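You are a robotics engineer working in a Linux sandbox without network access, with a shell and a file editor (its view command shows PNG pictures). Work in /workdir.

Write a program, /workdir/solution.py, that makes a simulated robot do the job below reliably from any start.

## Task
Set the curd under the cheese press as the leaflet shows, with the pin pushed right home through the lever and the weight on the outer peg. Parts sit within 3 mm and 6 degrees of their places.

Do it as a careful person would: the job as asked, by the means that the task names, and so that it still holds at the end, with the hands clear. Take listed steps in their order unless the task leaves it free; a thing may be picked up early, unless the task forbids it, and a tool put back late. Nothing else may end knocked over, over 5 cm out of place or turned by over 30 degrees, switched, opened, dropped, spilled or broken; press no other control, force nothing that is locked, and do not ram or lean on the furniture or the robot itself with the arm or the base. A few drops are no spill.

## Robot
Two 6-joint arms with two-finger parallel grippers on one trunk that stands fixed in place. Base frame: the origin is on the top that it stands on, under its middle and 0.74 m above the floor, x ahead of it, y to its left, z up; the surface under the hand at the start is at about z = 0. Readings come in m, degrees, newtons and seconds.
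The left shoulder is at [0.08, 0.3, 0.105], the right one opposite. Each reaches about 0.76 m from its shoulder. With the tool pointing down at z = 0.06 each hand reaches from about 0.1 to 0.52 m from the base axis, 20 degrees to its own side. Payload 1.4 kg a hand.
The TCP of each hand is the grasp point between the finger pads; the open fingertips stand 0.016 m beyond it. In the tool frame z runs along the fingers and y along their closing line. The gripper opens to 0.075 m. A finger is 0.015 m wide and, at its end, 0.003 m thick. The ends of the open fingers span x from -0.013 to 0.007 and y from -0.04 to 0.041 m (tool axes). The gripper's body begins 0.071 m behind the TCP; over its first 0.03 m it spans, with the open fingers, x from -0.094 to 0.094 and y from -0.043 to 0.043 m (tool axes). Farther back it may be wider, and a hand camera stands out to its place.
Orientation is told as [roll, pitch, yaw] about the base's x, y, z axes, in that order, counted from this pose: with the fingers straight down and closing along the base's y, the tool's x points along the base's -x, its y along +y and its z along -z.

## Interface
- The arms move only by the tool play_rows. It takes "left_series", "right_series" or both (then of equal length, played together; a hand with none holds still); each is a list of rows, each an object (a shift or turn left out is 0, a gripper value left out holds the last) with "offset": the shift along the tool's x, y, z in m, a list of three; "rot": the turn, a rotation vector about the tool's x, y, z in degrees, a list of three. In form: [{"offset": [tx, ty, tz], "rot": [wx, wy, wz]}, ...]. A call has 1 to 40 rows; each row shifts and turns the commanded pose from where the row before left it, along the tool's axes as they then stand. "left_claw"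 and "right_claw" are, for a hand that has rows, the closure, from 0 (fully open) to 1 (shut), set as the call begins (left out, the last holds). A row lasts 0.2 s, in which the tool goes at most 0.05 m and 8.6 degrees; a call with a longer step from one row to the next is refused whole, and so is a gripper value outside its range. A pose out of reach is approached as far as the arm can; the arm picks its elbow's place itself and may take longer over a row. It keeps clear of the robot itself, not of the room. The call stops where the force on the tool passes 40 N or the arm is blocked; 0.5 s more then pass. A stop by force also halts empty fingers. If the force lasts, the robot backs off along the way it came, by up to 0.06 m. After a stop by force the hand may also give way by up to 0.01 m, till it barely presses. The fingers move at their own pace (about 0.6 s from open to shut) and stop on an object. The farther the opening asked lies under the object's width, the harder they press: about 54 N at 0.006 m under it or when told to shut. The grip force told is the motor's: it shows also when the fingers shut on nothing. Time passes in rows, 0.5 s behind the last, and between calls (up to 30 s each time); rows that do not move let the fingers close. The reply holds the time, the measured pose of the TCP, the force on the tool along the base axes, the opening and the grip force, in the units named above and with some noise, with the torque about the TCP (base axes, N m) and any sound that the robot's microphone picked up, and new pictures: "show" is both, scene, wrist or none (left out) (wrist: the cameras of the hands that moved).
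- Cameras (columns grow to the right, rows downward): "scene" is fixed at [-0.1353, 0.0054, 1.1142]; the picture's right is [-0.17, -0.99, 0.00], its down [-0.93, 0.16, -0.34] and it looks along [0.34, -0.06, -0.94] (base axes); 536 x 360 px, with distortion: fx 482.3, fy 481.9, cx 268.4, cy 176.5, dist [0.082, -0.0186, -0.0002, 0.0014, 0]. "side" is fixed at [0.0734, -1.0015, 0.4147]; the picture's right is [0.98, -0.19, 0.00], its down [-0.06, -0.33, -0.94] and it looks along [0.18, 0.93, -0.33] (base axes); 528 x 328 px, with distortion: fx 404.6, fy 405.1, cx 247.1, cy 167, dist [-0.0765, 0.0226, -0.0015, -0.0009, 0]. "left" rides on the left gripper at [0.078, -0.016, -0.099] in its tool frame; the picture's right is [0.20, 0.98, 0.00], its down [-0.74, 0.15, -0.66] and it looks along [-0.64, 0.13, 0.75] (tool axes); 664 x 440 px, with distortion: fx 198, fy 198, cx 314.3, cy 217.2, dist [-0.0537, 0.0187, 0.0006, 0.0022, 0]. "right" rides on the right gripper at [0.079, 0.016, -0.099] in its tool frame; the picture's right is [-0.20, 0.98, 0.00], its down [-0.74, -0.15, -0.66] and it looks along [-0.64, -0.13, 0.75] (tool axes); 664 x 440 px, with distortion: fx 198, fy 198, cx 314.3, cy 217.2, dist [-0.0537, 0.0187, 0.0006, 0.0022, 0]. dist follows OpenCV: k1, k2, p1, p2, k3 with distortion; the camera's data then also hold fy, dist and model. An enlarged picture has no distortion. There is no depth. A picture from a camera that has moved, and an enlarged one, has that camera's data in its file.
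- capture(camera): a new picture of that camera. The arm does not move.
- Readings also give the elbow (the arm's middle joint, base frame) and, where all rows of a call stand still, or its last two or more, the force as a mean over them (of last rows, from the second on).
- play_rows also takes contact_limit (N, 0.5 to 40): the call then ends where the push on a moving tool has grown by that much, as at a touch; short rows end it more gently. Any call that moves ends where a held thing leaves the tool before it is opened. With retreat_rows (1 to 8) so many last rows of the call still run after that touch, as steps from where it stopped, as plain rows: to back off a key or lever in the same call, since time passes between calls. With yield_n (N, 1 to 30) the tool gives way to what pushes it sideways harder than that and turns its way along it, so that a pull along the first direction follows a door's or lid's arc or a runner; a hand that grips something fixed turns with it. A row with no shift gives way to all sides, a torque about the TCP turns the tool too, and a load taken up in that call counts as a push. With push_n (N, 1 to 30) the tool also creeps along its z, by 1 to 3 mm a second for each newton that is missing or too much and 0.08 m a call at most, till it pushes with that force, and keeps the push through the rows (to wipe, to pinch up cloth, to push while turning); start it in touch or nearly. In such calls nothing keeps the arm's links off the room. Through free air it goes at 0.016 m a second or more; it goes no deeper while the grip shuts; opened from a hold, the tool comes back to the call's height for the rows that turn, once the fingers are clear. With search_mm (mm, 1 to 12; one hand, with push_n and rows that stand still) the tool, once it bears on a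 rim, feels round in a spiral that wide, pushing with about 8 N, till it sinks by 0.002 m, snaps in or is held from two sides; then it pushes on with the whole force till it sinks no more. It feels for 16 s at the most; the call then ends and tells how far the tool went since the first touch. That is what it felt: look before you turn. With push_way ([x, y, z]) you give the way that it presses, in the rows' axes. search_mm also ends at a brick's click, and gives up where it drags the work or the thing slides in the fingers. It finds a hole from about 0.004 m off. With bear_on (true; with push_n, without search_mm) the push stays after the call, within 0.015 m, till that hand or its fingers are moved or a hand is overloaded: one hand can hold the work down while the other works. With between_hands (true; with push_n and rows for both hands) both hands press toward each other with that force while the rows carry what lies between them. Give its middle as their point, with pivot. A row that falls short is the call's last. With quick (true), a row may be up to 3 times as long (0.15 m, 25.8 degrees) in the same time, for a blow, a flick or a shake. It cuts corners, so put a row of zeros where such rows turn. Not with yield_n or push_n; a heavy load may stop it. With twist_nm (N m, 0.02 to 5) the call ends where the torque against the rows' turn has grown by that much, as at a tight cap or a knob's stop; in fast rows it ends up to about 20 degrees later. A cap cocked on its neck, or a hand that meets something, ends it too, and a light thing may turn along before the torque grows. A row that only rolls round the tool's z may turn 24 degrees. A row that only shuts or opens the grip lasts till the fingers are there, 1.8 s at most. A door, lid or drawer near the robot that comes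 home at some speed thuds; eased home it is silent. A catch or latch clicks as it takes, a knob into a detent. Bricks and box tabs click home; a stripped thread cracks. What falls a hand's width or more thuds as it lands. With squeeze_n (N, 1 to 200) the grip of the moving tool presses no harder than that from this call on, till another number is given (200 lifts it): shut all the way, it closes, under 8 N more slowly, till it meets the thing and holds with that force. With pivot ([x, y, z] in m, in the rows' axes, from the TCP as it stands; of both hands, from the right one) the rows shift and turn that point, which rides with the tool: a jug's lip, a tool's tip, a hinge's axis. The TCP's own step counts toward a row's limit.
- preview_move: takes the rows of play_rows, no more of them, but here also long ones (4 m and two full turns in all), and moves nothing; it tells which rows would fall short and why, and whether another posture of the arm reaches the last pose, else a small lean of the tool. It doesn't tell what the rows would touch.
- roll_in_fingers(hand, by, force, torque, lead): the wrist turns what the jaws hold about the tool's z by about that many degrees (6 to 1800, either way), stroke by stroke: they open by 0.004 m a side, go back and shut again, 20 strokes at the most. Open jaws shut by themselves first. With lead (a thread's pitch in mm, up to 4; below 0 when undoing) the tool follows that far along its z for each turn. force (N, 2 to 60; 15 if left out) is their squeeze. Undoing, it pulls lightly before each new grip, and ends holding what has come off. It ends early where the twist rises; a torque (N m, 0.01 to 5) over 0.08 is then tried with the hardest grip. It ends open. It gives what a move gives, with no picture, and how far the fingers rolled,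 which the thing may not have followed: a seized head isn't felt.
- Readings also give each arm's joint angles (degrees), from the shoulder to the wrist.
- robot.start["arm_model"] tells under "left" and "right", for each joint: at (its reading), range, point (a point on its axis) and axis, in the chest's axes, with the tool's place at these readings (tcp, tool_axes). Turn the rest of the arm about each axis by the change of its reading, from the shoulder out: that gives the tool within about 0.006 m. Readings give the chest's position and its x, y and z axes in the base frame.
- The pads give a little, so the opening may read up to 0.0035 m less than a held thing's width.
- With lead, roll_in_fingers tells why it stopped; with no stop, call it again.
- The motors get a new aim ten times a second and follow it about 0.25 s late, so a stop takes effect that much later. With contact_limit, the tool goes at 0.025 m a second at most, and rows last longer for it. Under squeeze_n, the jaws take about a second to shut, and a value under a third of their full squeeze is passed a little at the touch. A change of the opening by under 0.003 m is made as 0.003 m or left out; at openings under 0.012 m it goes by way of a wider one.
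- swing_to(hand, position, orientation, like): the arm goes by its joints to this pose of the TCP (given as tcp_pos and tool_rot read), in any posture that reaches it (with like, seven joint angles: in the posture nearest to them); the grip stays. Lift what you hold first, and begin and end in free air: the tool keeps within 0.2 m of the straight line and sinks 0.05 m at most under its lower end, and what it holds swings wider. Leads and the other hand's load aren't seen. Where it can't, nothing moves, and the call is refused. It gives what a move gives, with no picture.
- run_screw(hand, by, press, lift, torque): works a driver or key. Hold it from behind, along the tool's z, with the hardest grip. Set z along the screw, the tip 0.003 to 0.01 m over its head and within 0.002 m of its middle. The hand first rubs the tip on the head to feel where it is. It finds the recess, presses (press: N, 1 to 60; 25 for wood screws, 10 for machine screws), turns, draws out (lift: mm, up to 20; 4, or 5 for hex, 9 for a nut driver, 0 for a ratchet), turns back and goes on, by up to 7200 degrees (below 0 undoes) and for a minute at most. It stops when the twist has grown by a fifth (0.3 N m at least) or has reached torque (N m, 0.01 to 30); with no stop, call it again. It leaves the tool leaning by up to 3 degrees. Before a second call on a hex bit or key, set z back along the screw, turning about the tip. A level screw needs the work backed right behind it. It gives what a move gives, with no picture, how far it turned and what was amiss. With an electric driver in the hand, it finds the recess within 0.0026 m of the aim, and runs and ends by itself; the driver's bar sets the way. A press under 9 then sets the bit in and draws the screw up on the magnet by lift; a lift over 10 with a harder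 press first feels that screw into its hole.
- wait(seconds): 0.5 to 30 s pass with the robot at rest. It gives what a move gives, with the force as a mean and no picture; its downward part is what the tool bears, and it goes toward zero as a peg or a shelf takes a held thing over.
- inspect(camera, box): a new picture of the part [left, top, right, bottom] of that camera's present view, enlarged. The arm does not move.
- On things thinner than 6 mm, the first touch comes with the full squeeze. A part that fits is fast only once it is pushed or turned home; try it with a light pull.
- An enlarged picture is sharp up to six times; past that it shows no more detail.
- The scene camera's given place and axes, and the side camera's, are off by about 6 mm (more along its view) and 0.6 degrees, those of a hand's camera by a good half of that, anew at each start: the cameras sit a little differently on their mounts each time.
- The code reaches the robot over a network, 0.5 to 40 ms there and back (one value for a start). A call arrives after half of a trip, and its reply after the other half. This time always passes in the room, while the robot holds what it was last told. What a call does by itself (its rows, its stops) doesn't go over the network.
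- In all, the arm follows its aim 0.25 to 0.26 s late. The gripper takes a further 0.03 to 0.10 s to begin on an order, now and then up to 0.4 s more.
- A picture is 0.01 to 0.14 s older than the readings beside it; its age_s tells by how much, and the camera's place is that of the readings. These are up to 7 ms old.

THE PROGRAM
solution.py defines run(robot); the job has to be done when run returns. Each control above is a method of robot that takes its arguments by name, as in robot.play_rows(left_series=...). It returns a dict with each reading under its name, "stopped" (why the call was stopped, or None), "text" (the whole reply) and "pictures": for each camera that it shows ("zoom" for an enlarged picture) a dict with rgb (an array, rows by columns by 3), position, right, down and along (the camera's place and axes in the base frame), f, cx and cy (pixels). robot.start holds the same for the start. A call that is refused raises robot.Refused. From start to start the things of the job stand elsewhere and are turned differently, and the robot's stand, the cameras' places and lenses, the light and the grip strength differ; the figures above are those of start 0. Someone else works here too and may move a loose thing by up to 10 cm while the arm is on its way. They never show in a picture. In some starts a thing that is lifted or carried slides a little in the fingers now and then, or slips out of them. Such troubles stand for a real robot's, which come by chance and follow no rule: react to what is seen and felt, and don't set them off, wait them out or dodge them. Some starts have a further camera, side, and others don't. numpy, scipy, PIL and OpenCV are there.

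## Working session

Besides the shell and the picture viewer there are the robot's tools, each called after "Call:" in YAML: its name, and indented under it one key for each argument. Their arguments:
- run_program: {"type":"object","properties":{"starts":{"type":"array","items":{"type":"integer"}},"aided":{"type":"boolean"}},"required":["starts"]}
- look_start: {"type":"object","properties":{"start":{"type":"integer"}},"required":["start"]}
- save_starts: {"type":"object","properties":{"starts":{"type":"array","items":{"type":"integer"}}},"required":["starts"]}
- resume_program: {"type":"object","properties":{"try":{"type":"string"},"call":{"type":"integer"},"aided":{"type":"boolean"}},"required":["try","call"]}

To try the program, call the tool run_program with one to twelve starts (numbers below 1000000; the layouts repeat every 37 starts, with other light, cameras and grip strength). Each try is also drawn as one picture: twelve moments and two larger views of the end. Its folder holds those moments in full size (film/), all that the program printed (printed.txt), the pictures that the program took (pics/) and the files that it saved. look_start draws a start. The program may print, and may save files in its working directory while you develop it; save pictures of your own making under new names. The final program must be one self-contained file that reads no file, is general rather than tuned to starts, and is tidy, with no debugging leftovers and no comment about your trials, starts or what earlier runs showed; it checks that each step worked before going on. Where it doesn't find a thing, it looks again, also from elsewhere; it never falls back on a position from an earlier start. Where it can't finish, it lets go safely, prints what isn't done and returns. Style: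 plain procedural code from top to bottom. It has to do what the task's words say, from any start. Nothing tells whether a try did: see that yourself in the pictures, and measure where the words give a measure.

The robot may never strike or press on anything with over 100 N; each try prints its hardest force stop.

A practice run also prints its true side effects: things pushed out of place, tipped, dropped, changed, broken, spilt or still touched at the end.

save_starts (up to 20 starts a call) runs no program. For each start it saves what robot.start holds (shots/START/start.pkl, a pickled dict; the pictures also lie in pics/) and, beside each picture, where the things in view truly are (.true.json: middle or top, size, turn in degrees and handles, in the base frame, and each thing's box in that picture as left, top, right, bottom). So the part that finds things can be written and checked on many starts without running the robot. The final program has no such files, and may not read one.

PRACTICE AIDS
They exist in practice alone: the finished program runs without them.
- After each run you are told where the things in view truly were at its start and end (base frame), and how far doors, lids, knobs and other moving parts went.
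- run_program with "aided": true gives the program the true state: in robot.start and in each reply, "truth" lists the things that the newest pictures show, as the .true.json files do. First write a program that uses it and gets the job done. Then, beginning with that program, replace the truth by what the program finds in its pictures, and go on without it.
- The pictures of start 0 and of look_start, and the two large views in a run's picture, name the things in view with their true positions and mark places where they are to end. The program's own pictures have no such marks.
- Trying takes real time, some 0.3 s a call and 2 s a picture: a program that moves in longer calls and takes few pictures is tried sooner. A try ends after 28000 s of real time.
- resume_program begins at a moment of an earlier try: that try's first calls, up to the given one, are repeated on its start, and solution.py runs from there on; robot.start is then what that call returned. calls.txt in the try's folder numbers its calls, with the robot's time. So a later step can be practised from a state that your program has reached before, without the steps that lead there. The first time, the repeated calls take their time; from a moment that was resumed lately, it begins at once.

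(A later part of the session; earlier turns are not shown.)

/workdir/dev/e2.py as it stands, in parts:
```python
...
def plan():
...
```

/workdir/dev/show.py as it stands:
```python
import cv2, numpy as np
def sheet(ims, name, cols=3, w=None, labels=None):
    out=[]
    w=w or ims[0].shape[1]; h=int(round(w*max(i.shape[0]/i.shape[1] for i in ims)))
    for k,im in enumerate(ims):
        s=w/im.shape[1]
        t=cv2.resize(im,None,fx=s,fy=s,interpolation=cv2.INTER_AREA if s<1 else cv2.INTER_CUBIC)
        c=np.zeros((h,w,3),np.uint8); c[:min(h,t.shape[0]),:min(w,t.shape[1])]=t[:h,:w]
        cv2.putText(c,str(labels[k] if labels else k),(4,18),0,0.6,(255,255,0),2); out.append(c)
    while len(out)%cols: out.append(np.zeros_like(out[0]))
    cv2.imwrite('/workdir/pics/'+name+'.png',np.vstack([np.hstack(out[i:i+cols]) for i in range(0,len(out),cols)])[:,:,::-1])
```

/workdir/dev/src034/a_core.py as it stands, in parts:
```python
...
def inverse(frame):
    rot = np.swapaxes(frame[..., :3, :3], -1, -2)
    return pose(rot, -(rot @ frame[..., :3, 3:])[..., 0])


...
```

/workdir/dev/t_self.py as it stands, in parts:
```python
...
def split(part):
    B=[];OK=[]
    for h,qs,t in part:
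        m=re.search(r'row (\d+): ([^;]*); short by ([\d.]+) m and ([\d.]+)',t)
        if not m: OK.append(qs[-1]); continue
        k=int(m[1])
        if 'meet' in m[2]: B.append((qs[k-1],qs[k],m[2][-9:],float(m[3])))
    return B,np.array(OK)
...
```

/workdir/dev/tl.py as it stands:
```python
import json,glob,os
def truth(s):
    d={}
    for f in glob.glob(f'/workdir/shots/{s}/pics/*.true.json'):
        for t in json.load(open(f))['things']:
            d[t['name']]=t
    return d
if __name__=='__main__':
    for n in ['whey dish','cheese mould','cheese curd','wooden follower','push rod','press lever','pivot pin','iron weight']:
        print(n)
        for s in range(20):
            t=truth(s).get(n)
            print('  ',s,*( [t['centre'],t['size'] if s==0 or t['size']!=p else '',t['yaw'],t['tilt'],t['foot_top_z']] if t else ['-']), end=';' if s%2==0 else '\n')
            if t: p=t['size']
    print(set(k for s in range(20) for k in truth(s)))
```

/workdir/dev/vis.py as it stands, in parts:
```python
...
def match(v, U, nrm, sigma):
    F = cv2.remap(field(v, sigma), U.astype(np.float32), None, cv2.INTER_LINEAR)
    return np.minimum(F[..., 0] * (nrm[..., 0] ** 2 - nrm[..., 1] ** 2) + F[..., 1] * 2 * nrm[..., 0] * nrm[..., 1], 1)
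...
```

```bash
cd /workdir; sed -n 367,556p runs/036_start91/log.txt | grep -v "^\[v\|^checkpoint\|^press" | tr -s ' ' | cut -c1-170
```

```text
===== lever
choose pin [-inf 0.76] 5.09 right [ 317. -381. 10. 31. 86. -31.]
plan right 4.59 45 [ 18. 21. 104. 56. -15. 0.] vetoes 0
look pin 0.89 [-1.1 -0.1 0.1 0.1 -0.2 -0.6] [ 353.9 -153.7 9.9]
plan right 4.56 45 [ 18. 21. 105. 55. -15. 1.] vetoes 0
settle [ 0.87 0.66 0.2 0.05 -0.05 -0.39] 1
look pin 0.92 [ 0.1 1.4 -0. 0. -0.1 0.1] [ 354.1 -152.2 9.9]
plan right 4.22 44 [ 18. 12. 116. 43. -15. 4.] vetoes 0
look pin 0.92 [ 1.1 -1.1 0.3 0.1 -0.2 -0.3] [ 355.1 -153.5 10.3]
plan right 4.53 44 [ 18. 11. 117. 43. -15. 4.] vetoes 0
settle [ 0.33 0.1 0.33 -0.12 0.21 0.26] 2
look pin 0.92 [-0.6 0. -0.4 -0. 0.1 0.1] [ 354.5 -153.4 9.9]
plan right 4.25 45 [ 18. 21. 105. 55. -15. 1.] vetoes 0
look pin 0.86 [-0.3 -0.6 0.1 -0.1 0.2 0. ] [ 354.2 -154. 9.9]
plan right 4.64 45 [ 18. 21. 105. 55. -15. 1.] vetoes 0
settle [ 0.45 0.01 1.42 0.09 -0.22 -0.2 ] 2
look pin 0.93 [-0.2 1.8 0.3 -0. 0. 0.2] [ 354. -152.1 10.2]
plan right 4.25 44 [ 18. 12. 116. 43. -15. 4.] vetoes 0
look pin 0.93 [ 0.9 -1.4 -0.2 0. -0.1 -0.3] [ 354.9 -153.6 10. ]
plan right 4.49 44 [ 18. 12. 116. 43. -15. 4.] vetoes 0
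settle [-1.05 -0.85 -0.1 -0.06 -0.01 -0.04] 2
TROUBLE the pin is never where it is expected 
===== lever
choose pin [-inf 0.06] 4.99 right [ 303. -450. 10. 16. 89. -16.]
plan right 4.49 72 [ 27. 8. 120. 34. 3. 9.] vetoes 0
look pin 0.92 [-0.3 0.7 -0.2 0. -0.1 0.3] [ 354.6 -152.8 9.9]
plan right 4.28 72 [ 27. 8. 120. 33. 3. 9.] vetoes 0
settle [ 0.41 0.84 -0.78 0.12 -0.1 0.39] 1
look pin 0.89 [ 0.4 -0.9 -0.1 -0. 0. 0.1] [ 355. -153.8 9.7]
plan right 4.46 72 [ 27. 8. 120. 33. 3. 9.] vetoes 0
settle [-0.41 -0.48 0.28 0.13 -0.07 -0.04] 4
feel [ 1.7 0.8 -1.3 0.3 -0.2 0.3] [-0.4 0.6 1.9] None
feel [0.5 0.2 1.2 0.1 0.1 0.1] [-4.9 -0.8 0.3] None
closed pin 0.0066 [ 0.5 0.2 1.1 -0.2 0. 0.1]
grip pin 0.95 0.95 [ 0.7 0.8 -0.6 0.1 -0.4 0.2] 0.0066
plan right 4.92 2 [-32. 2. 127. 33. -3. -11.] vetoes 0
grip pin 0.93 0.93 [ 0.1 0.1 -0.2 0. -0.1 0. ] 0.0066
settle [ 0.29 0.77 0.53 0.12 0.08 -0.05] 1
feel [ 0.8 -0.2 -1.1 0.1 0.1 -0.2] [-0.5 0.5 7.2] None
===== lever
choose pin [-inf 5.12] 7.62 right None
choose weight [5.27 5.73] 8.23 right None
choose lever [ -inf -3.39] 4.49 right [ 151. 99. 11. -0. -0. -100.]
look lever 0.75 [ 3.7 -0.3 -2.1 -3.3 1.4 -0.4] [ 472.7 -105. 26.6]
plan right 4.04 134 [ 19. 42. 71. 67. -8. 105.] vetoes 0
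look lever 0.82 [-3.9 0.1 2.3 -0. -0.2 -2.2] [ 472.9 -104.8 28.8]
plan right 4.13 134 [ 19. 41. 72. 66. -7. 108.] vetoes 0
settle [ 0.55 0.03 -1.23 0.2 -0.36 -0.15] 1
look lever 0.86 [-0.3 -0.8 -1.5 0.3 0.7 -0.2] [ 472.9 -105.6 27.9]
plan right 4.07 134 [ 19. 42. 72. 67. -8. 108.] vetoes 0
settle [ 0.98 0.1 -0.32 -0.12 -0.11 0.02] 4
feel [-0. -1.1 -1.3 -0.2 -0. -0.4] [-0.2 -0.6 1.1] None
closed lever 0.0135 [ 0.1 -1. -0.8 -0.2 -0. -0.3]
grip lever 0.58 0.58 [2. 0.2 0.7 0.2 1.9 0.3] 0.0135
plan right 4.67 2 [76. 25. 99. 65. 0. -5.] vetoes 0
grip lever 0.61 0.57 [-0.2 -0.1 -0.1 0.1 -0.1 0. ] 0.0135
settle [-0.03 0.36 0.24 0.06 -0.1 0.06] 2
feel [ 0.6 1.9 -3. 0.7 -0.3 0.1] [-1. 0.9 3.3] None
feel [ 0.9 2.9 -0.6 0.6 -0.3 -0. ] [-0.6 -0.6 2.9] None
===== lever
choose pin [-inf 5.12] 8.62 right None
choose weight [5.12 5.73] 9.23 right None
choose lever [3.62 4.51] 8.01 right None
look lever 0.79 [-0.6 1. 0.1 0. -0.7 0.7] [131.7 -8.8 19.3]
plan right 4.43 131 [ 75. -1. 130. 33. -2. -6.] vetoes 0
look lever 0.86 [-1.2 -1.1 1.7 -0.2 -0.3 -0.2] [130.1 -9.8 21.2]
plan right 4.64 131 [ 76. -2. 130. 33. -1. -5.] vetoes 0
settle [-0.16 0.31 -0.45 -0.59 0.04 -0.06] 1
look lever 0.84 [ 0. -0.8 -0. 0. -0.1 -0.1] [130. -10.5 21.1]
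plan right 4.65 131 [ 76. -2. 130. 33. -1. -5.] vetoes 0
settle [ 0.15 -0.37 0.59 -0.07 0.32 0.16] 1
feel [-0.8 1. -0.9 0.4 0.1 0.3] [-0.3 -0.3 2.9] None
closed lever 0.0135 [-0.9 0.7 -0.1 0.5 0.1 0.3]
grip lever 0.77 0.77 [-0.9 1.8 -0.1 -0.2 -1. 0.2] 0.0135
plan right 2.26 0 [ 47. 17. 77. 73. -12. -41.] vetoes 0
grip lever 0.78 0.78 [-0.1 0.2 -0.1 0.1 -0.4 -0.1] 0.0135
grip lever 0.74 0.76 [-0. -0. -0.1 0.1 -0. -0. ] 0.0135
settle [-0.2 0.1 0.16 0.15 0.19 -0.15] 4
feel [ 0.6 -0.8 -2.3 -1. -0.2 -0.1] [-3.8 -4.4 -0.1] None
feel [ 0. -0.8 0.2 -0.2 -0.3 -0.1] [-0.9 -1.7 4.6] None
grip lever 0.61 0.76 [-0.7 -0. 0.2 0.5 -6. 0.1] 0.0135
inside lever [13.3 3.4 6.2]
grip lever 0.75 0.73 [ 0.1 -0. -0.1 0.1 0.1 0. ] 0.0135
settle [-0.83 0.84 0.55 0.39 -0.28 0.39] 4
feel [ 0. -0.2 -2.5 -0.5 0.6 -0.1] [-4. -7.1 -0.2] None
feel [-0.2 -0.3 0.2 -0.2 -0.1 -0.1] [ 3. -0.2 5.4] None
grip lever 0.69 0.75 [-0.3 -0. 0. 0.2 -5.6 0. ] 0.0135
inside lever [12.7 4.1 5.8]
grip lever 0.75 0.75 [-0.1 0. -0.2 -0. -0.2 -0. ] 0.0135
settle [-0.07 0. -0.26 0.29 -0.22 -0.14] 3
feel [ 0.1 -0.5 -1.4 -0.7 0.1 0.1] [-3.2 -5.5 -0.6] None
grip lever 0.63 0.7 [-0.4 -0.1 0.2 0.2 -4.4 0.1] 0.0135
inside lever [12.7 3.5 5.1]
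grip lever 0.71 0.68 [-0.2 0. -0.3 -0. -0.5 -0. ] 0.0135
TROUBLE the lever cannot be put in as it is held 
plan right 1.89 7 [ 71. 12. 115. 52. -1. 11.] vetoes 0
grip lever 0.63 0.62 [ 0. -0.1 -0. 0.3 -0. -0.1] 0.0135
settle [0.4 0.45 0.04 0.15 0.15 0.33] 2
feel [ 0.4 -0.5 -3.6 -0.2 0.1 0.3] [-0.8 -2.6 -0.5] stopped in row 4 (right hand): the force on the tool changed by as much as was asked; the 
feel [ 0.3 -0.9 -3.5 -0.2 0.1 0.3] [-0.7 -4. -0.8] stopped in row 1 (right hand): the force on the tool changed by as much as was asked; the 
===== lever
choose lever [4.1 4.7] 9.2 right None
look lever 0.79 [ 2.4 -0.6 -3.9 -1.2 1.2 0.5] [145.4 -25.2 21.7]
plan right 4.4 62 [ 71. 5. 122. 35. 3. 10.] vetoes 0
look lever 0.85 [-0.8 1.2 -0. 1. -0.1 -0.8] [143.2 -23.4 19.9]
plan right 3.98 62 [ 72. 5. 123. 33. 3. 12.] vetoes 0
settle [ 0.12 0.48 -1. -0.05 -0.05 -0.21] 1
look lever 0.85 [ 0.7 -0.3 -0.2 -0.7 -1.5 -0. ] [143.6 -23.5 19.3]
plan right 3.93 62 [ 72. 5. 123. 33. 5. 12.] vetoes 0
settle [ 0.07 -0.17 0.44 -0.06 0.15 0.21] 3
feel [ 0.3 0.5 -1.8 0.1 0.3 0.4] [-0.5 -1.1 1.4] None
closed lever 0.0135 [ 0.1 0.3 -1.2 0.3 0.4 0.3]
grip lever 0.92 0.92 [-0.6 1.2 -0.4 0.1 0.1 0.3] 0.0135
plan right 2.21 0 [ 51. 23. 68. 74. -12. -38.] vetoes 0
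grip lever 0.99 0.99 [ 0. -0.1 -0. -0. 0. 0.1] 0.0135
grip lever 0.98 0.98 [-0. -0. 0. -0. -0. 0.] 0.0135
settle [-0.38 0.26 -0.03 0.07 0.07 0.11] 4
feel [ 0. -0.4 -2.1 -0.8 -0. -0.1] [-3.8 -4.6 -4.6] None
feel [ 0. 0.2 0. -0.1 0.1 -0. ] [3.5 2. 3.3] None
grip lever 0.96 0.96 [-0.1 -0. -0.2 0. -0.2 0.1] 0.0135
inside lever [0.9 4.1 0.3]
feel [-0.6 -0.8 -0.5 0.1 -0.1 -0.2] [-5.3 -6.5 -5.3] None
feel [ 0. 0.1 0.2 -0.1 0.1 0.1] [-4.4 -4.3 -4.3] None
grip lever 0.94 0.94 [-0. 0. -0. -0. 0. -0.] 0.0135
inside lever [0.4 0.2 0.3]
placed lever True 0.66 [ 1. 1.1 -0.7 0. -0.3 -1.2]
seated lever [-0.7 1.5 1.2]
```

```bash
cd /workdir; sed -n 344,720p runs/036_start90/log.txt | grep -v "^checkpoint\|^press" | tr -s ' ' | tr '\n' '|' | sed 's/|\[v\([0-9]*\)_[a-z_ ]*\]/ v\1/g' | tr '|' '\n' | cut -c1-150 | sed -n '55,230p'
```

```text
grip lever 0.79 0.79 [-0. 0.3 -0.1 -0. -0. -0.1] 0.0135 v111 v112
grip lever 0.79 0.79 [-0. 0. -0.1 0.1 -0. -0. ] 0.0135
settle [-0.21 -0.3 -1.29 -0.17 0.25 -0.04] 4
feel [ 0. -1.2 -2.4 -0.3 -0. -0.1] [ 0.2 -1. 2. ] None
feel [-0.6 -0.9 0.9 -0.3 -0.1 -0. ] [3.8 4. 4.9] None v113
grip lever 0.43 0.76 [-0.6 0. 0. 0.1 -6.4 -0.1] 0.0137
inside lever [14.1 3.6 6.7] v114 v115 v116
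grip lever 0.74 0.74 [-0. 0.1 0. -0. -0. -0. ] 0.0135
settle [ 0.08 -0.12 0.05 0.17 0.02 -0.07] 4
feel [ 0.2 -0.7 -1.9 -0.4 -0.4 -0.1] [-3.1 -6.4 -1.2] None
feel [ 0.4 -0.5 -0. -0.1 -0.2 0.1] [4. 2. 5.6] None v117 v118
grip lever 0.42 0.67 [-0.5 -0. 0.3 -0. -5.9 0. ] 0.0137
inside lever [13.2 3.8 6. ] v119 v120 v121
grip lever 0.7 0.69 [-0.1 0.1 -0.2 0. -0.2 -0.1] 0.0137
TROUBLE the lever cannot be put in as it is held 
plan right 1.9 52 [ 76. 15. 110. 44. 1. -7.] vetoes 0 v122 v123
grip lever 0.67 0.67 [-0. -0. 0.1 0.1 0. -0.1] 0.0137
settle [ 0.41 -0.66 0.94 0.21 -0.08 0.02] 2
feel [-0.1 -1.8 -2.2 -0.6 0.2 0. ] [0.4 0.7 0.3] stopped in row 3 (right hand): the force on the tool changed by as much as was asked; the 
feel [-0.2 -1.6 -1.8 -0.2 0.1 0. ] [-0.4 -2.4 3.5] None
===== lever
choose lever [4.35 4.25] 8.85 right None
look lever 0.82 [ 2.2 0.2 -3.1 -1.4 0.8 0.4] [157.3 19.3 20.7] v124
plan right 4.25 131 [ 76. 6. 120. 31. -0. -9.] vetoes 0
look lever 0.74 [-0.7 -1.2 1.9 0.6 -1.4 -0.8] [154.8 18.2 20.9] v125
plan right 4.13 131 [ 77. 5. 122. 30. 2. -7.] vetoes 0
settle [ 0.89 0.4 -0.78 -0.09 -0.37 -0.25] 1
look lever 0.79 [-0.3 -0.2 -0.1 0.1 0.6 -0.2] [154.3 18.1 20.8] v126
plan right 4.24 131 [ 76. 5. 122. 30. 1. -7.] vetoes 0
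settle [-0.05 0.25 0.24 0.01 0.14 0.15] 1
feel [-0.3 -0.8 -0.7 0.1 0.1 0.2] [ 0.9 -1.6 1.9] None
closed lever 0.0135 [-0.5 -0.3 -0.3 0.1 0.1 0.3] v127 v128
grip lever 0.74 0.71 [-0.7 1.2 0.9 0.2 -1.4 -0.4] 0.0135
plan right 1.67 0 [ 55. 25. 64. 72. -8. -37.] vetoes 0 v129 v130
grip lever 0.73 0.71 [-0.1 0. 0. -0.1 -0.1 0.1] 0.0135 v131 v132 v133
grip lever 0.72 0.71 [-0. -0. -0. 0.1 0. -0. ] 0.0135
settle [ 0.33 0.14 -0.76 -0.03 0.18 0. ] 4
feel [ 0.9 -0.5 -0.9 -0.6 0.1 0. ] [-1.2 -1.5 -1.3] None v134
grip lever 0.75 0.75 [-0. -0.1 0. -0. -0. 0. ] 0.0135
inside lever [2.6 3.4 0.6]
feel [-0.3 -1. -0.2 -0.3 0.1 -0.4] [-5.2 -8.4 -7.2] None
feel [-0.4 0.2 -1. -0.1 -0.1 -0.1] [-5.1 -7. -3.9] None v135 v136
grip lever 0.71 0.73 [-0. 0.1 -0.1 -0. -0.3 -0.2] 0.0135
inside lever [2. 0.3 0.5] v137
placed lever True 0.63 [-0.4 2.2 -1.5 -0.3 -0.4 -1.5] v138
seated lever [-1.5 2.2 1.6]
===== pin
choose pin [-inf 5.15] 6.65 right None
plan right 5.15 65 [-59. -16. 147. 41. -16. 97.] vetoes 0
look pin 0.85 [ 0.2 0.8 -1.7 0.4 -1.2 -0.3] [ 281.8 -412.8 9. ] v139
plan right 4.77 65 [-59. -16. 148. 40. -18. 97.] vetoes 0
settle [ 0.25 -0.17 -0.68 -0.07 -0.14 -0.1 ] 1
look pin 0.85 [ 0.4 1.6 -0.2 0.2 -0.5 0.3] [ 282.1 -411.1 8.9] v140
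plan right 4.73 65 [-60. -16. 148. 40. -18. 96.] vetoes 0
settle [-0.31 0.34 -0.25 0. 0.11 0.04] 3
feel [ 0.7 -0.3 0.2 -0.2 0.2 -0.1] [ 0.1 4.1 -1. ] None
closed pin 0.0185 [ 0.6 -0.4 0.2 -0.3 0. -0.1] v141 v142
grip pin 0.68 0.64 [-0.7 -0. -0.5 -0. -0.6 0.1] 0.0185
plan right 2.42 0 [ 77. 9. 107. 12. 13. -104.] vetoes 0 v143
grip pin 0.85 0.85 [ 0.2 -0.1 -0.3 0. -0.4 0. ] 0.0185 v144 v145
grip pin 0.85 0.85 [-0. -0. -0. 0. -0.5 -0.1] 0.0185
settle [-0.01 -0.3 -0.02 -0.19 0.09 -0.05] 4
feel [ 0.9 -0.1 -0. 0.2 -0.1 0. ] [-1.4 -7.5 -2.7] None v146
grip pin 0.88 0.88 [ 0.6 0.2 -0.7 -0. 0.7 0. ] 0.0185
inside pin [0.6 1. 0.7]
feel [ 0.1 0.9 0.5 0.3 -0.2 0.1] [-1.9 -4.7 -0.7] None v147 v148
grip pin 0.71 0.82 [-0.5 -0.1 0.4 0. -1.1 -0.1] 0.0185
inside pin [0.1 1.3 0.5]
plan right 2.33 0 [ 83. 30. 68. 59. 30. -103.] vetoes 0 v149
settle [-0.23 -0.19 0.15 0.04 -0.06 0.15] 2
push [-0.8 -3.5 10.1 0.4 -4.6 -2.1] [-10.2 -3.8 0. ] None v150
placed pin True 0.89 [ 1. 0.7 -0.5 1.2 -1.1 0. ] v151
seated pin [0.5 1.2 1.6]
===== weight
choose weight [4.25 5.86] 7.36 right None
plan right 5.86 15 [ 7. -12. 140. 19. -2. -12.] vetoes 0
look weight 0.92 [-1.4 -0.5 -0.7 0.1 0.1 -0. ] [ 352.1 -268.3 21.5] v152
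plan right 5.81 15 [ 7. -12. 140. 19. -2. -12.] vetoes 0
settle [-0.25 0.08 -0.48 -0.13 -0.11 0.06] 1
look weight 0.9 [-0.3 0.8 -0.5 -0.1 0.2 0. ] [ 351.9 -267.4 21. ] v153
plan right 5.83 15 [ 7. -12. 140. 19. -2. -11.] vetoes 0
settle [ 0.41 -0.08 0.29 0.01 0.04 -0.14] 2
feel [-1.2 0.4 -0.9 0.2 0.2 -0.2] [-0.5 -1.4 1.9] None
closed weight 0.0434 [-0.8 0.1 -0.5 0.2 0.1 -0. ] v154
grip weight 0.96 0.96 [ 0. 0.2 -0.5 0.1 -0. -0. ] 0.0434
plan right 2.94 0 [49. -4. 94. 55. 4. -1.] vetoes 0
DROP weight 33 [145. 15. 222.]
TEXT 614 play_rows ['heard: thud']
TROUBLE forced drop  v155
placed weight False 0.3 [ 12. -5.7 -14.2 -0.6 0.3 0. ] v156 v157
placed weight False 0.35 [ 5.8 -9.1 6.7 7.4 0.2 0. ] v158 v159
placed pin True 0.92 [ 0.1 0.8 -0.9 1.5 -0.7 -0. ] v160
seated pin [0.9 0.8 1.7]
===== weight
survey {'leaflet': 0.9, 'cheeses': 0.7, 'dish': 0.93, 'curd': 0.87, 'lever': 0.71, 'follower': 0.85, 'pin': 0.82, 'slate': 0.88, 'weight': 0.73, 'moul
choose weight [4.06 5.25] 6.75 right None
plan right 5.25 47 [ 52. -9. 140. 47. 22. -90.] vetoes 0
look weight 0.91 [-0.5 0.5 0.6 0.1 0.1 0.4] [ 276.2 -218.8 22.4] v162
plan right 5.27 47 [ 52. -9. 140. 47. 22. -90.] vetoes 0
settle [ 0.21 -0.5 -1.06 0.04 0.1 0.4 ] 1
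look weight 0.88 [ 0.5 -1. -0.5 0. 0. -0.4] [ 276.8 -219.7 21.9] v163
plan right 5.22 47 [ 52. -9. 140. 47. 22. -90.] vetoes 0
settle [-0.24 0.42 0.07 0.12 -0.04 -0.31] 1
feel [-0.9 -0.4 -1.2 -0.2 0.2 -0.2] [-1.5 0.7 1.8] None
closed weight 0.0447 [-0.7 -0.6 -0.4 -0. 0.2 -0.2] v164
grip weight 0.95 0.95 [-0.1 0.2 -0.3 0. 0.1 -0. ] 0.0447
plan right 2.72 0 [ 51. -36. 139. 3. 7. -2.] vetoes 0 v165
grip weight 0.94 0.94 [-0.2 -0. 0.1 0. -0.1 -0. ] 0.0447 v166
host lever 0.35 [-0. -0.4 -0.2 0.3 0. 0.3] v167 v168
grip weight 0.94 0.94 [ 0. -0. -0. 0. -0. -0.1] 0.0447
settle [-0.88 0.09 -1.18 -0.24 0.23 0.07] 4
feel [ -4.1 -4.7 -13.1 -1.9 1.9 0.2] [ 0.6 -2.4 1.8] None
feel [ -4.2 -3.8 -11.8 -2.5 2.2 0.2] [0.7 1.3 5.5] None v169
grip weight 0.92 0.92 [ 0.1 0. -0. -0. 0.2 0.1] 0.0447
inside weight [12.3 7.2 3.2] v170
host lever 0.25 [-0.1 -0. -0.9 0.1 0.1 -0.4] v171
TROUBLE the lever is no longer in its place 
plan right -3.84 159 [ 67. -15. 144. 7. -3. -10.] vetoes 0 v172
grip weight 0.96 0.96 [-0. 0. -0. -0. -0. 0.] 0.0447
settle [ 0.42 -0.79 0.76 0.09 0.08 -0.4 ] 2
feel [-2.4 -5. -6.4 -1. 0.5 -0.1] [-0.5 1.8 -3. ] stopped in row 5 (right hand): the force on the tool changed by as much as was asked; the 
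feel [-1.6 -4.7 -6.3 -0.9 0.5 -0.2] [-1.6 -3.1 -2. ] stopped in row 3 (right hand): the force on the tool changed by as much as was asked; the  v173
placed pin True 0.91 [ 1. 0.6 -1. 1.1 -1.4 -0. ] v174
seated pin [1. 1.1 1.8]
===== weight
choose weight [5.71 5.78] 8.28 right None
plan right 5.78 15 [ 68. -7. 135. 18. -2. -11.] vetoes 0
look weight 0.35 [ -0.3 -11.5 -6.9 8.4 -1.7 0.1] [187.2 -32. 21.1] v175
search near weight 0.91 v176
plan right 5.09 15 [ 69. -12. 140. 19. 6. 4.] vetoes 0
look weight 0.88 [-0.4 -2.3 0.9 0. 0. -0. ] [184. -47.2 22. ] v177
plan right 5.72 15 [ 69. -13. 140. 19. 6. 4.] vetoes 0
settle [0.6 0.63 1.3 0.48 0.06 0.24] 2
look weight 0.86 [-0.7 0.6 0.3 -0. -0.1 -0. ] [183.3 -46.6 22.3] v178
plan right 5.76 15 [ 69. -13. 140. 19. 6. 4.] vetoes 0
settle [-0.27 -0.53 -0.25 -0.18 -0.13 -0.12] 2
feel [ 1.4 -0. 0.3 0.2 0.2 -0.1] [ 1.1 -1.3 2.3] None
closed weight 0.0443 [-0.1 0.9 0.9 0. 0.3 0.2] v179
grip weight 0.94 0.94 [ 0.3 0.2 -0. -0.1 -0. 0. ] 0.0443
plan right 2.87 0 [ 44. -2. 92. 59. -13. -32.] vetoes 0 v180
grip weight 0.97 0.97 [ 0. 0. -0.1 -0. -0. 0. ] 0.0443 v181
host lever 0.29 [-0.2 -0. -0.1 0. 0. 0.1] v182
TROUBLE the lever is no longer in its place 
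plan right 2.46 132 [ 26. -4. 133. 17. 0. -8.] vetoes 0 v183
grip weight 0.97 0.97 [-0.1 0. 0. -0. -0.1 0. ] 0.0443
settle [-1.2 -0.29 -0.53 -0.27 -0.03 0.42] 1
feel [-1.2 -0.3 -0.1 0.1 0.1 0.1] [ 0.5 -0.6 -1.8] None v184
placed pin True 0.92 [-0.1 1.5 -0.2 1.3 -0.3 0. ] v185
seated pin [0.2 1.6 1.4]
===== weight
choose weight [4.66 5.73] 9.23 right None
plan right 5.73 15 [ 25. -3. 133. 17. -0. -8.] vetoes 0
look weight 0.93 [ 1.2 -0.5 -0.6 0.1 0.1 0. ] [ 363.2 -168.9 21.6] v186
plan right 5.69 15 [ 25. -3. 133. 17. -1. -9.] vetoes 0
settle [-0.64 0.11 -0.97 0.07 0.11 -0.09] 1
look weight 0.92 [-0.6 0.3 -0.3 -0. 0.1 0. ] [ 362.7 -168.6 21.3] v187
plan right 5.72 15 [ 25. -3. 133. 17. -0. -8.] vetoes 0
settle [-0.72 -0.26 -0.01 -0.04 0.15 -0.04] 2
feel [ 0. 1.2 -1.1 0.1 -0. -0. ] [ 0.1 -0.6 1.9] None
closed weight 0.0442 [ 0.5 1.1 -0.1 -0.1 -0.3 0. ] v188
grip weight 0.96 0.96 [ 0. 0.1 -0. 0.1 -0. -0. ] 0.0442
plan right 2.8 0 [53. -0. 90. 62. 20. 30.] vetoes 0 v189
grip weight 0.98 0.98 [-0. -0. 0.1 -0. 0.1 0. ] 0.0442 v190
host lever 0.4 [-0.3 -0.2 -0.4 0. 0. -1.6] v191 v192
grip weight 0.98 0.98 [-0. 0. -0. -0. -0.1 0. ] 0.0442
settle [-0.03 0.02 -0.06 0.32 -0.13 -0.14] 1
feel [-0.7 -0.5 0.7 -0.1 0. 0.3] [ 3.8 5.2 -1.2] None v193
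grip weight 0.99 0.99 [-0.2 -0. 0.2 0. 0. -0. ] 0.0442
inside weight [-0.7 1.1 0.1]
load [-0.7 0.5 2.8 0.2 -0.1 75. ] [-3.7 -4.7 -9.2]
load [-1.2 -0.3 2.1 -0.4 -0.2 75.1] [-1.9 -3. -5.3]
load [ 0.8 -0.5 -0.9 -0.4 -0.4 75.1] [ 1.3 4.1 -1.1]
load [ 0.3 0.6 -2.4 0.6 0.7 75.6] [3.3 5.5 1.3]
load [ 0.7 0.2 -3.7 0.9 0.8 75.5] [1.9 4.7 0.3] v194
placed weight True 0.97 [ 0.9 0.9 -4.7 0.2 1.4 -0. ] v195
seated weight [-4.7 1.3 1.4]
```

```bash
cd /workdir; ls runs | sed 's/_start.*//' | uniq -c | tail -12; for r in 030 031 032 033 034 035 036; do echo "== $r"; grep -h TROUBLE runs/${r}_*/log.txt | grep -v forced | cut -c1-70 | sort | uniq -c | sort -rn | head -12; done; echo; for d in runs/03[2-6]_*; do echo -n "$(basename $d): "; grep -h "^host lever" $d/log.txt | tr -s ' ' | awk '{printf "%s(%s) ", $3, $NF}'; echo -n " | "; grep -h "^inside lever" $d/log.txt | tr -s ' ' | sed 's/inside lever//' | tr '\n' ' '; echo; done
```

```text
     12 025
      1 026
      1 027
      1 028
      1 029
      1 030
      1 031
     12 032
     12 033
      6 034
      8 035
      6 036
== 030
== 031
== 032
      4 TROUBLE the curd is nowhere to be seen 
      4 TROUBLE the curd cannot be taken as it lies 
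      3 TROUBLE the curd is not where it was 
      1 TROUBLE the left arm does not get where it should 
      1 TROUBLE the curd does not sit right 
      1 TROUBLE stopped in row 9 (left hand): the held thing left the tool; th
      1 TROUBLE stopped in row 6 (right hand): the held thing left the tool; t
      1 TROUBLE stopped in row 18 (left hand): the held thing left the tool; t
== 033
      1 TROUBLE the rod is not where it was 
      1 TROUBLE the lever cannot be put in as it is held 
      1 TROUBLE the dish is not where it was 
      1 TROUBLE stopped in row 8 (left hand): the held thing left the tool; th
      1 TROUBLE stopped in row 4 (right hand): the held thing left the tool; t
== 034
      2 TROUBLE the rod is not where it was 
      1 TROUBLE stopped in row 6 (right hand): the held thing left the tool; t
== 035
     15 TROUBLE the lever cannot be taken as it lies 
      9 TROUBLE the dish is nowhere to be seen 
      6 TROUBLE the follower is not where it was 
      5 TROUBLE the rod is not where it was 
      4 TROUBLE the rod cannot be taken as it lies 
      4 TROUBLE the follower cannot be taken as planned 
      3 TROUBLE the lever cannot be taken as planned 
      2 TROUBLE the rod cannot be taken as planned 
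      2 TROUBLE the dish is not where it was 
      2 TROUBLE the curd is nowhere to be seen 
      2 TROUBLE the curd cannot be taken as planned 
      2 TROUBLE stopped in row 5 (right hand): the held thing left the tool; t
== 036
      6 TROUBLE the rod cannot be taken as it lies 
      6 TROUBLE the mould is not where it was 
      5 TROUBLE the rod cannot be taken as planned 
      4 TROUBLE the mould is never where it is expected 
      2 TROUBLE the rod is not where it was 
      2 TROUBLE the mould cannot be taken as planned 
      2 TROUBLE the lever is no longer in its place 
      2 TROUBLE the lever cannot be put in as it is held 
      1 TROUBLE the pin is never where it is expected 
      1 TROUBLE the mould cannot be taken as it lies 
      1 TROUBLE the fingers did not close on the follower as they should 

032_start37: 0.66(-0.5])  |  [0.1 4.1 0.4]  [1. 0.5 0.3] 
032_start39: 0.7(-0.2])  |  [2.1 3.6 0.6]  [-0.4 0.7 0.4] 
032_start40: 0.59(-0.5])  |  [3.2 3.5 0.9]  [-0.9 0.1 0.4] 
032_start41:  | 
032_start44: 0.71(-0.3])  |  [2.7 3.5 0.9]  [1.9 0.4 0.5] 
032_start45: 0.67(-0.1])  |  [2.8 3.3 1. ]  [1.5 1.3 0.4] 
032_start46: 0.75(0.1])  |  [12.2 2.6 6. ]  [-3.2 3.9 2. ]  [1.5 1.1 0.9] 
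032_start47: 0.67(-0.3])  |  [-8.5 3.7 3.7]  [2.1 0.9 1.2] 
032_start48: 0.72(-0.4])  |  [1.9 3.9 0.6]  [1.3 1.1 0.3] 
032_start49: 0.65(-0.3])  |  [2.9 3.6 0.8]  [1.8 0.8 0.5] 
032_start50: 0.69(-0.2])  |  [2.5 4.1 0.8]  [3.1 1.3 0.9] 
032_start51: 0.7(-0.2])  |  [0.4 3.7 0.5]  [0.1 0.3 0.2] 
033_start41: 0.73(-0.2])  |  [2.4 3.8 0.6]  [-0.2 0.6 0.1] 
033_start52: 0.61(-0.9])  |  [2.1 3.3 0.7]  [1.8 0.1 0.9] 
033_start53: 0.64(-0.1])  |  [11.5 2.9 5.2]  [6. 6.4 2.9]  [13.2 3.2 5.1]  [1. 3.8 0.5]  [2.2 0.9 0.6] 
033_start54: 0.67(-0.1])  |  [3.7 2.9 1. ]  [2. 0.6 0.6] 
033_start55: 0.72(-0.1])  |  [2.3 3.3 0.7]  [0.6 1.3 0.8] 
033_start56: 0.65(-0.2])  |  [-0.4 4.5 0.2]  [0.7 1.2 0.6] 
033_start75: 0.67(0.1])  |  [2.7 2.9 0.8]  [1.2 0.8 0.5] 
033_start76: 0.6(-0.4])  |  [0.7 3.8 0.4]  [1.9 0.7 0.5] 
033_start77: 0.64(-0.1])  |  [4.2 4.8 2.8]  [4.8 1.7 2.7]  [1.7 3.6 0.5]  [0.5 1.3 0.3] 
033_start78: 0.68(-0.1])  |  [4.1 3.7 1. ]  [1.2 0.1 0.4] 
033_start79: 0.62(])  |  [1.4 3. 0.5]  [1.1 0.5 0.2] 
033_start80: 0.66(-0.2])  |  [2.4 3.6 0.7]  [0.6 0.2 0.4] 
034_start39:  | 
034_start53:  | 
034_start75:  | 
034_start76:  | 
034_start77:  | 
034_start80:  | 
035_start81: 0.74(])  |  [0.4 4.1 0.3]  [3. 1.5 0.8] 
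035_start82:  | 
035_start83:  | 
035_start84: 0.8(1.9])  |  [3.1 3. 0.7]  [1.7 1.3 0.5] 
035_start85:  | 
035_start86:  | 
035_start87:  |  [ 3.2 18.2 9. ]  [5.7 5.9 2.5]  [6.7 5.5 2.5]  [5.2 6.1 2.4]  [5.6 7.5 3.3]  [5.2 4.6 1.7] 
035_start88: 0.66(])  |  [1.1 3.7 0.5]  [0.7 0.9 0.2] 
036_start82:  | 
036_start85:  | 
036_start86: 0.68(-0.4])  |  [2.7 3.1 0.8]  [2.7 0.7 0.7] 
036_start89: 0.71(-0.3])  |  [2.4 3.3 0.3]  [-0.1 2.9 0.7] 
036_start90: 0.35(0.3]) 0.25(-0.4]) 0.29(0.1]) 0.4(-1.6])  |  [14.1 3.6 6.7]  [13.2 3.8 6. ]  [2.6 3.4 0.6]  [2. 0.3 0.5] 
036_start91: 0.69(-0.2])  |  [13.3 3.4 6.2]  [12.7 4.1 5.8]  [12.7 3.5 5.1]  [0.9 4.1 0.3]  [0.4 0.2 0.3] 
```

```bash
cd /workdir/dev; cat sn.py | head -40; python sn.py 90 2 700 v167 v171 v182 v191
```

```text
from load import *
# sn.py start[:k] cols width pattern...
a=sys.argv[1].split(':'); d=rundir(a[0],int(a[1]) if len(a)>1 else -1); fs=[f for p in sys.argv[4:] for f in sorted(glob.glob(f'{d}/v*{p}*.pkl'))]
sheet([snapim(f) for f in fs],'a',cols=int(sys.argv[2]),w=int(sys.argv[3]),labels=[f.split('/')[-1][1:-4] for f in fs])Traceback (most recent call last):
  File "/workdir/dev/sn.py", line 4, in <module>
    sheet([snapim(f) for f in fs],'a',cols=int(sys.argv[2]),w=int(sys.argv[3]),labels=[f.split('/')[-1][1:-4] for f in fs])
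    ~~~~~^^^^^^^^^^^^^^^^^^^^^^^^^^^^^^^^^^^^^^^^^^^^^^^^^^^^^^^^^^^^^^^^^^^^^^^^^^^^^^^^^^^^^^^^^^^^^^^^^^^^^^^^^^^^^^^^^^
  File "/workdir/dev/show.py", line 4, in sheet
    w=w or ims[0].shape[1]; h=int(round(w*max(i.shape[0]/i.shape[1] for i in ims)))
                                          ~~~^^^^^^^^^^^^^^^^^^^^^^^^^^^^^^^^^^^^
ValueError: max() iterable argument is empty
```

```bash
cd /workdir/dev; python sn.py 90 2 700 167 171 182 191
```

```text
(no output)
```

View /workdir/pics/a.png

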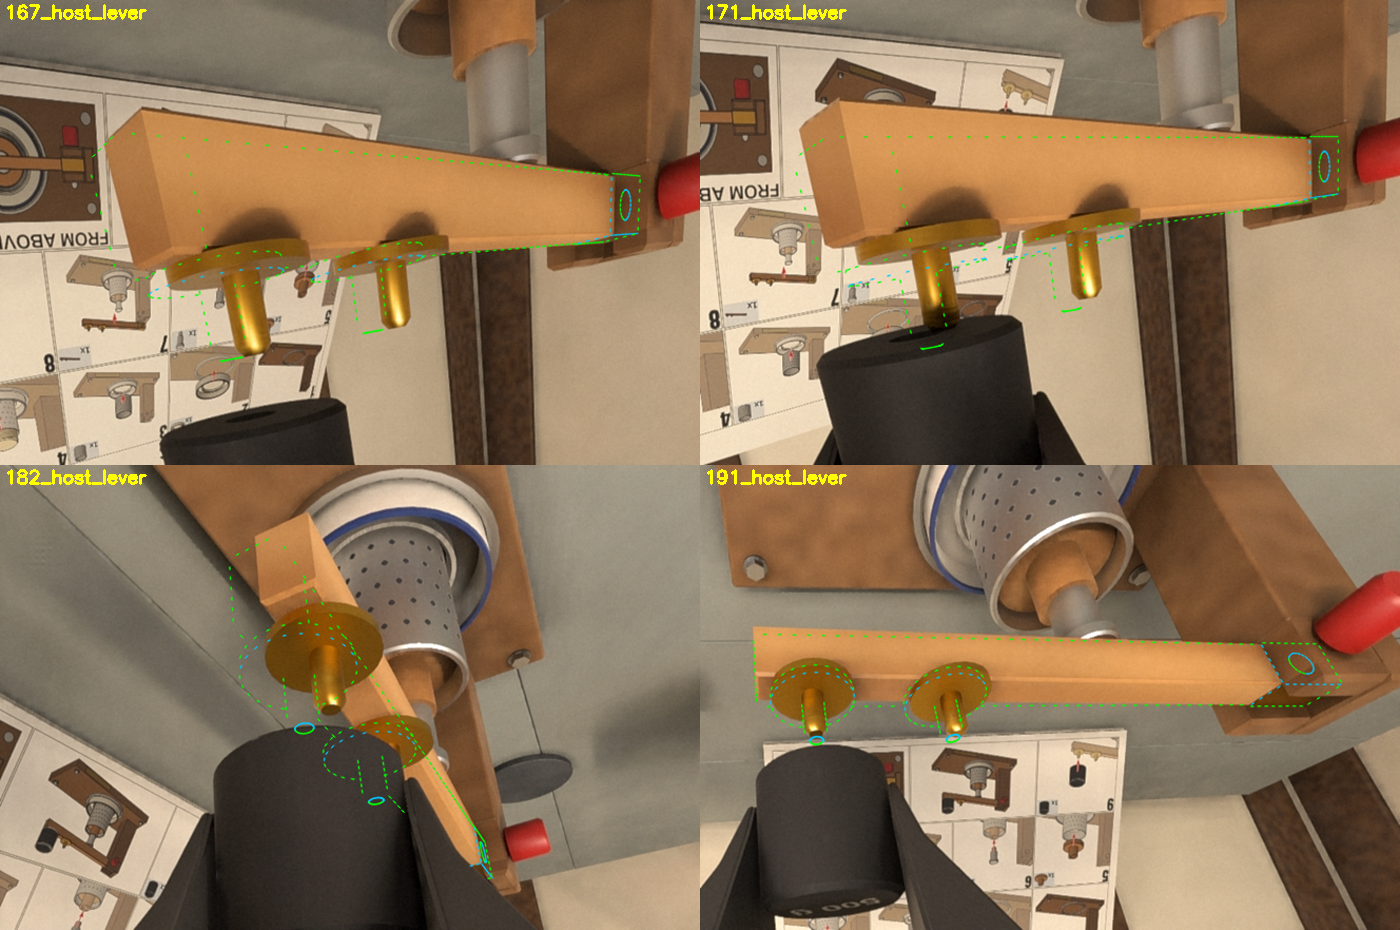

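```bash
cd /workdir; sed -n 447,508p runs/036_start91/log.txt | grep -v "^checkpoint" | tr -s ' ' | tr '\n' '|' | sed 's/|\[v\([0-9]*\)_\([a-z_ ]*\)\]/ v\1/g' | tr '|' '\n' | cut -c1-150 | sed -n '14,60p'; cd dev; python sn.py 90 2 700 112 113 133 134
```

```text
closed lever 0.0135 [-0.9 0.7 -0.1 0.5 0.1 0.3] v121
grip lever 0.77 0.77 [-0.9 1.8 -0.1 -0.2 -1. 0.2] 0.0135
plan right 2.26 0 [ 47. 17. 77. 73. -12. -41.] vetoes 0 v122
grip lever 0.78 0.78 [-0.1 0.2 -0.1 0.1 -0.4 -0.1] 0.0135
press 0.82 [ 0.7 -0. 0.2 0. -0. -0.2] v123 v124 v125
grip lever 0.74 0.76 [-0. -0. -0.1 0.1 -0. -0. ] 0.0135
settle [-0.2 0.1 0.16 0.15 0.19 -0.15] 4
feel [ 0.6 -0.8 -2.3 -1. -0.2 -0.1] [-3.8 -4.4 -0.1] None
feel [ 0. -0.8 0.2 -0.2 -0.3 -0.1] [-0.9 -1.7 4.6] None v126
grip lever 0.61 0.76 [-0.7 -0. 0.2 0.5 -6. 0.1] 0.0135
inside lever [13.3 3.4 6.2]
press 0.85 [ 0.5 0.3 0.2 0. 0. -0.2] v127 v128 v129
grip lever 0.75 0.73 [ 0.1 -0. -0.1 0.1 0.1 0. ] 0.0135
settle [-0.83 0.84 0.55 0.39 -0.28 0.39] 4
feel [ 0. -0.2 -2.5 -0.5 0.6 -0.1] [-4. -7.1 -0.2] None
feel [-0.2 -0.3 0.2 -0.2 -0.1 -0.1] [ 3. -0.2 5.4] None v130 v131
grip lever 0.69 0.75 [-0.3 -0. 0. 0.2 -5.6 0. ] 0.0135
inside lever [12.7 4.1 5.8]
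press 0.86 [ 0.5 0.5 -0.2 0. -0. -0.2] v132 v133
grip lever 0.75 0.75 [-0.1 0. -0.2 -0. -0.2 -0. ] 0.0135
settle [-0.07 0. -0.26 0.29 -0.22 -0.14] 3
feel [ 0.1 -0.5 -1.4 -0.7 0.1 0.1] [-3.2 -5.5 -0.6] None v134 v135
grip lever 0.63 0.7 [-0.4 -0.1 0.2 0.2 -4.4 0.1] 0.0135
inside lever [12.7 3.5 5.1]
press 0.88 [ 0.7 0.2 -0. 0. -0. -0.2] v136 v137 v138
grip lever 0.71 0.68 [-0.2 0. -0.3 -0. -0.5 -0. ] 0.0135
TROUBLE the lever cannot be put in as it is held 
```

View /workdir/pics/a.png

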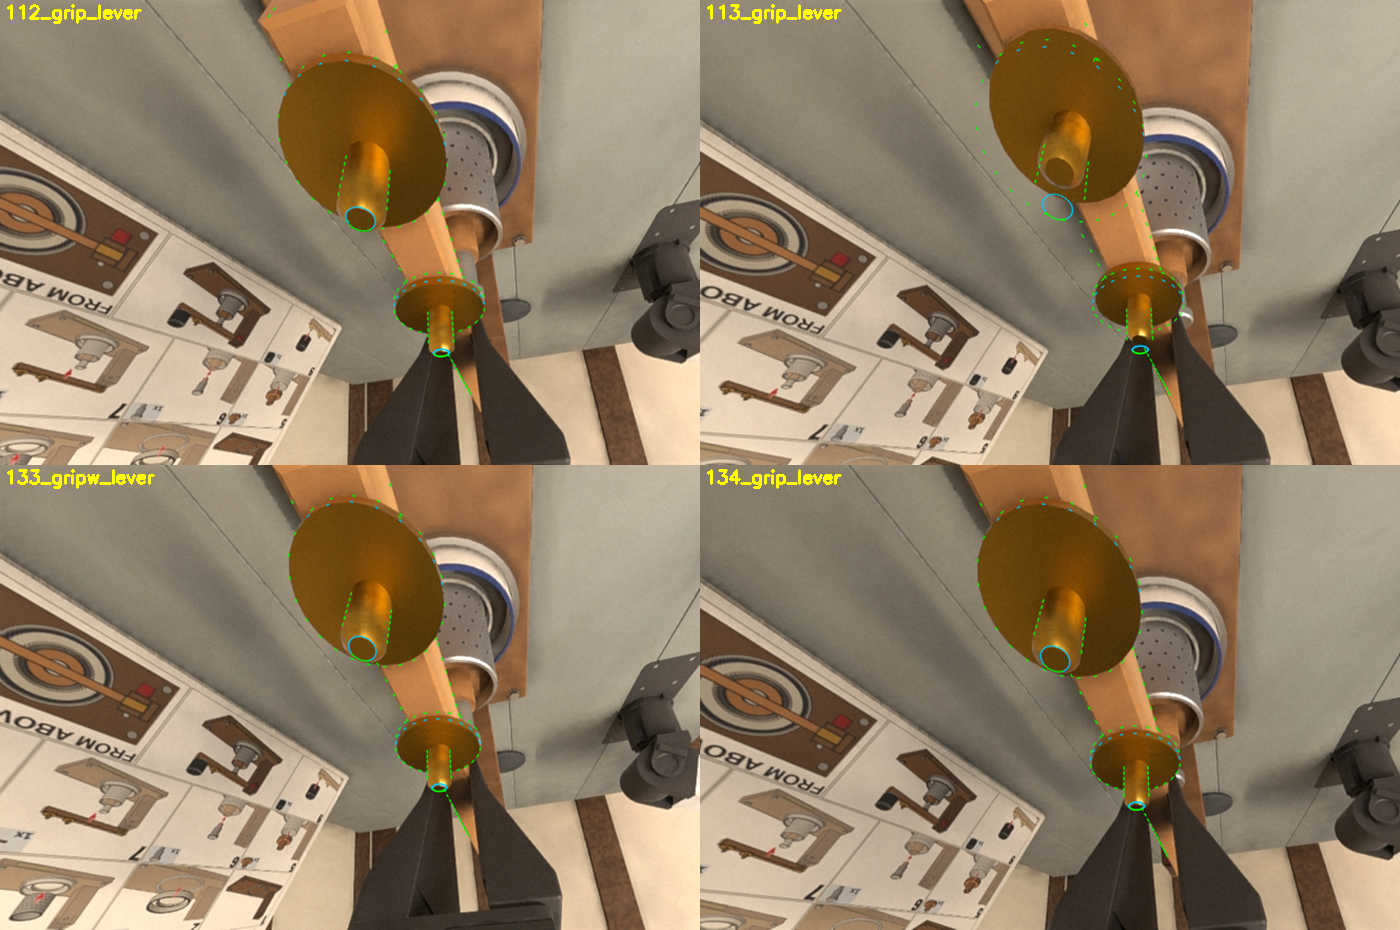

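```bash
cd /workdir/dev; cat load.py | head -50; cat > t_lev.py <<'E'
from load import *
import re
for d in sorted(glob.glob('/workdir/runs/0[23][0-9]_*')):
    if not os.path.exists(d+'/log.txt') or int(d.split('/')[-1][:3])<24: continue
    L=open(d+'/log.txt').read().split('\n'); last=None; out=[]; prev=None; plan=None; first=True
    for l in L:
        m=re.match(r'\[(v\d+_grip_lever)\]',l)
        if m: prev,last=last,m.group(1)
        if l.startswith('plan'): plan=l
        if l.startswith('settle'): before=last; first=True
        if l.startswith('inside lever') and first:
            first=False
            s=pickle.load(open(f'{d}/{before}.pkl','rb')); g=S.inverse(s['tool'])@s['things']['lever']
            out.append(f"{' '.join(l.split()[2:]):18s} nose(tool) {np.round(g[:3,3]*1000,1)} yaw {np.degrees(g[1,0]):.2f} roll {np.degrees(g[1,2]):.2f} {' '.join(plan.split()[1:-2])}")
    for o in out: print(d.split('/')[-1],o)
E
python t_lev.py
```

```text
import glob, pickle, sys, time
for _f in sorted(glob.glob('/workdir/src/[a-y]_*.py')): exec(compile(open(_f).read(), _f, 'exec'))
say=print
from show import sheet
from tl import truth
np.set_printoptions(precision=2,suppress=True,linewidth=170)
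def draw(v, shape, frame, others=[], scale=1, img=None, col=(0,255,0)):
    im = cv2.resize(v['rgb'], None, fx=scale, fy=scale, interpolation=cv2.INTER_CUBIC) if img is None else img
    _, u, n, w = outline(v, shape, frame, others)
    for a, b, s in zip(u, n, w):
        p = (a + 0.5) * scale - 0.5; t = np.array([b[1], -b[0]]) * 1.5
        cv2.line(im, tuple(np.round((p - t) * 8).astype(int)), tuple(np.round((p + t) * 8).astype(int)), col if s==1 else (0, 200, 255), 1, cv2.LINE_AA, 3)
    return im
def mask(v, solids, img=None):
    H,W=v['rgb'].shape[:2]; u=grid(np.arange(H),np.arange(W))[:,::-1]; r=rays_through(v,u); e=v['at'][:3,3]
    d=np.array([ray_depth(s,e,r) for s in solids]); m=np.where(np.isfinite(d.min(0)),d.argmin(0)+1,0).reshape(H,W)
    im=(v['rgb'] if img is None else img).copy(); b=(m!=np.roll(m,1,0))|(m!=np.roll(m,1,1)); im[b]=(0,255,0); return im
def start(s): return pickle.load(open(f'/workdir/shots/{s}/start.pkl','rb'))
def snapv(f):
    d=pickle.load(open(f,'rb'))
    v=make_view(dict(rgb=d['rgb'],f=d['f'],cx=d['centre'][0],cy=d['centre'][1]),d['at'],d['hiders'])
    if 'ref' in d:
        t=d['tone']; g=t[0]-(t[1]-t[2])/3; v=toned(v,d['ref']-np.array([g+t[1],g,g-t[2]]))
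    return d,v
def rundir(s,k=-1): return sorted(glob.glob(f'/workdir/runs/*_start{s}'))[k]
def snapim(f,scale=1):
    d,v=snapv(f); img=cv2.resize(v['rgb'],None,fx=scale,fy=scale,interpolation=cv2.INTER_CUBIC)
    for n,T in d['things'].items():
        if T is not None and n==d.get('name',n): draw(v,BODIES[n],T,thing_solids(d,[n]),scale=scale,img=img)
    return imgTraceback (most recent call last):
  File "/workdir/dev/t_lev.py", line 4, in <module>
    if not os.path.exists(d+'/log.txt') or int(d.split('/')[-1][:3])<24: continue
           ^^
NameError: name 'os' is not defined. Did you forget to import 'os'?
```

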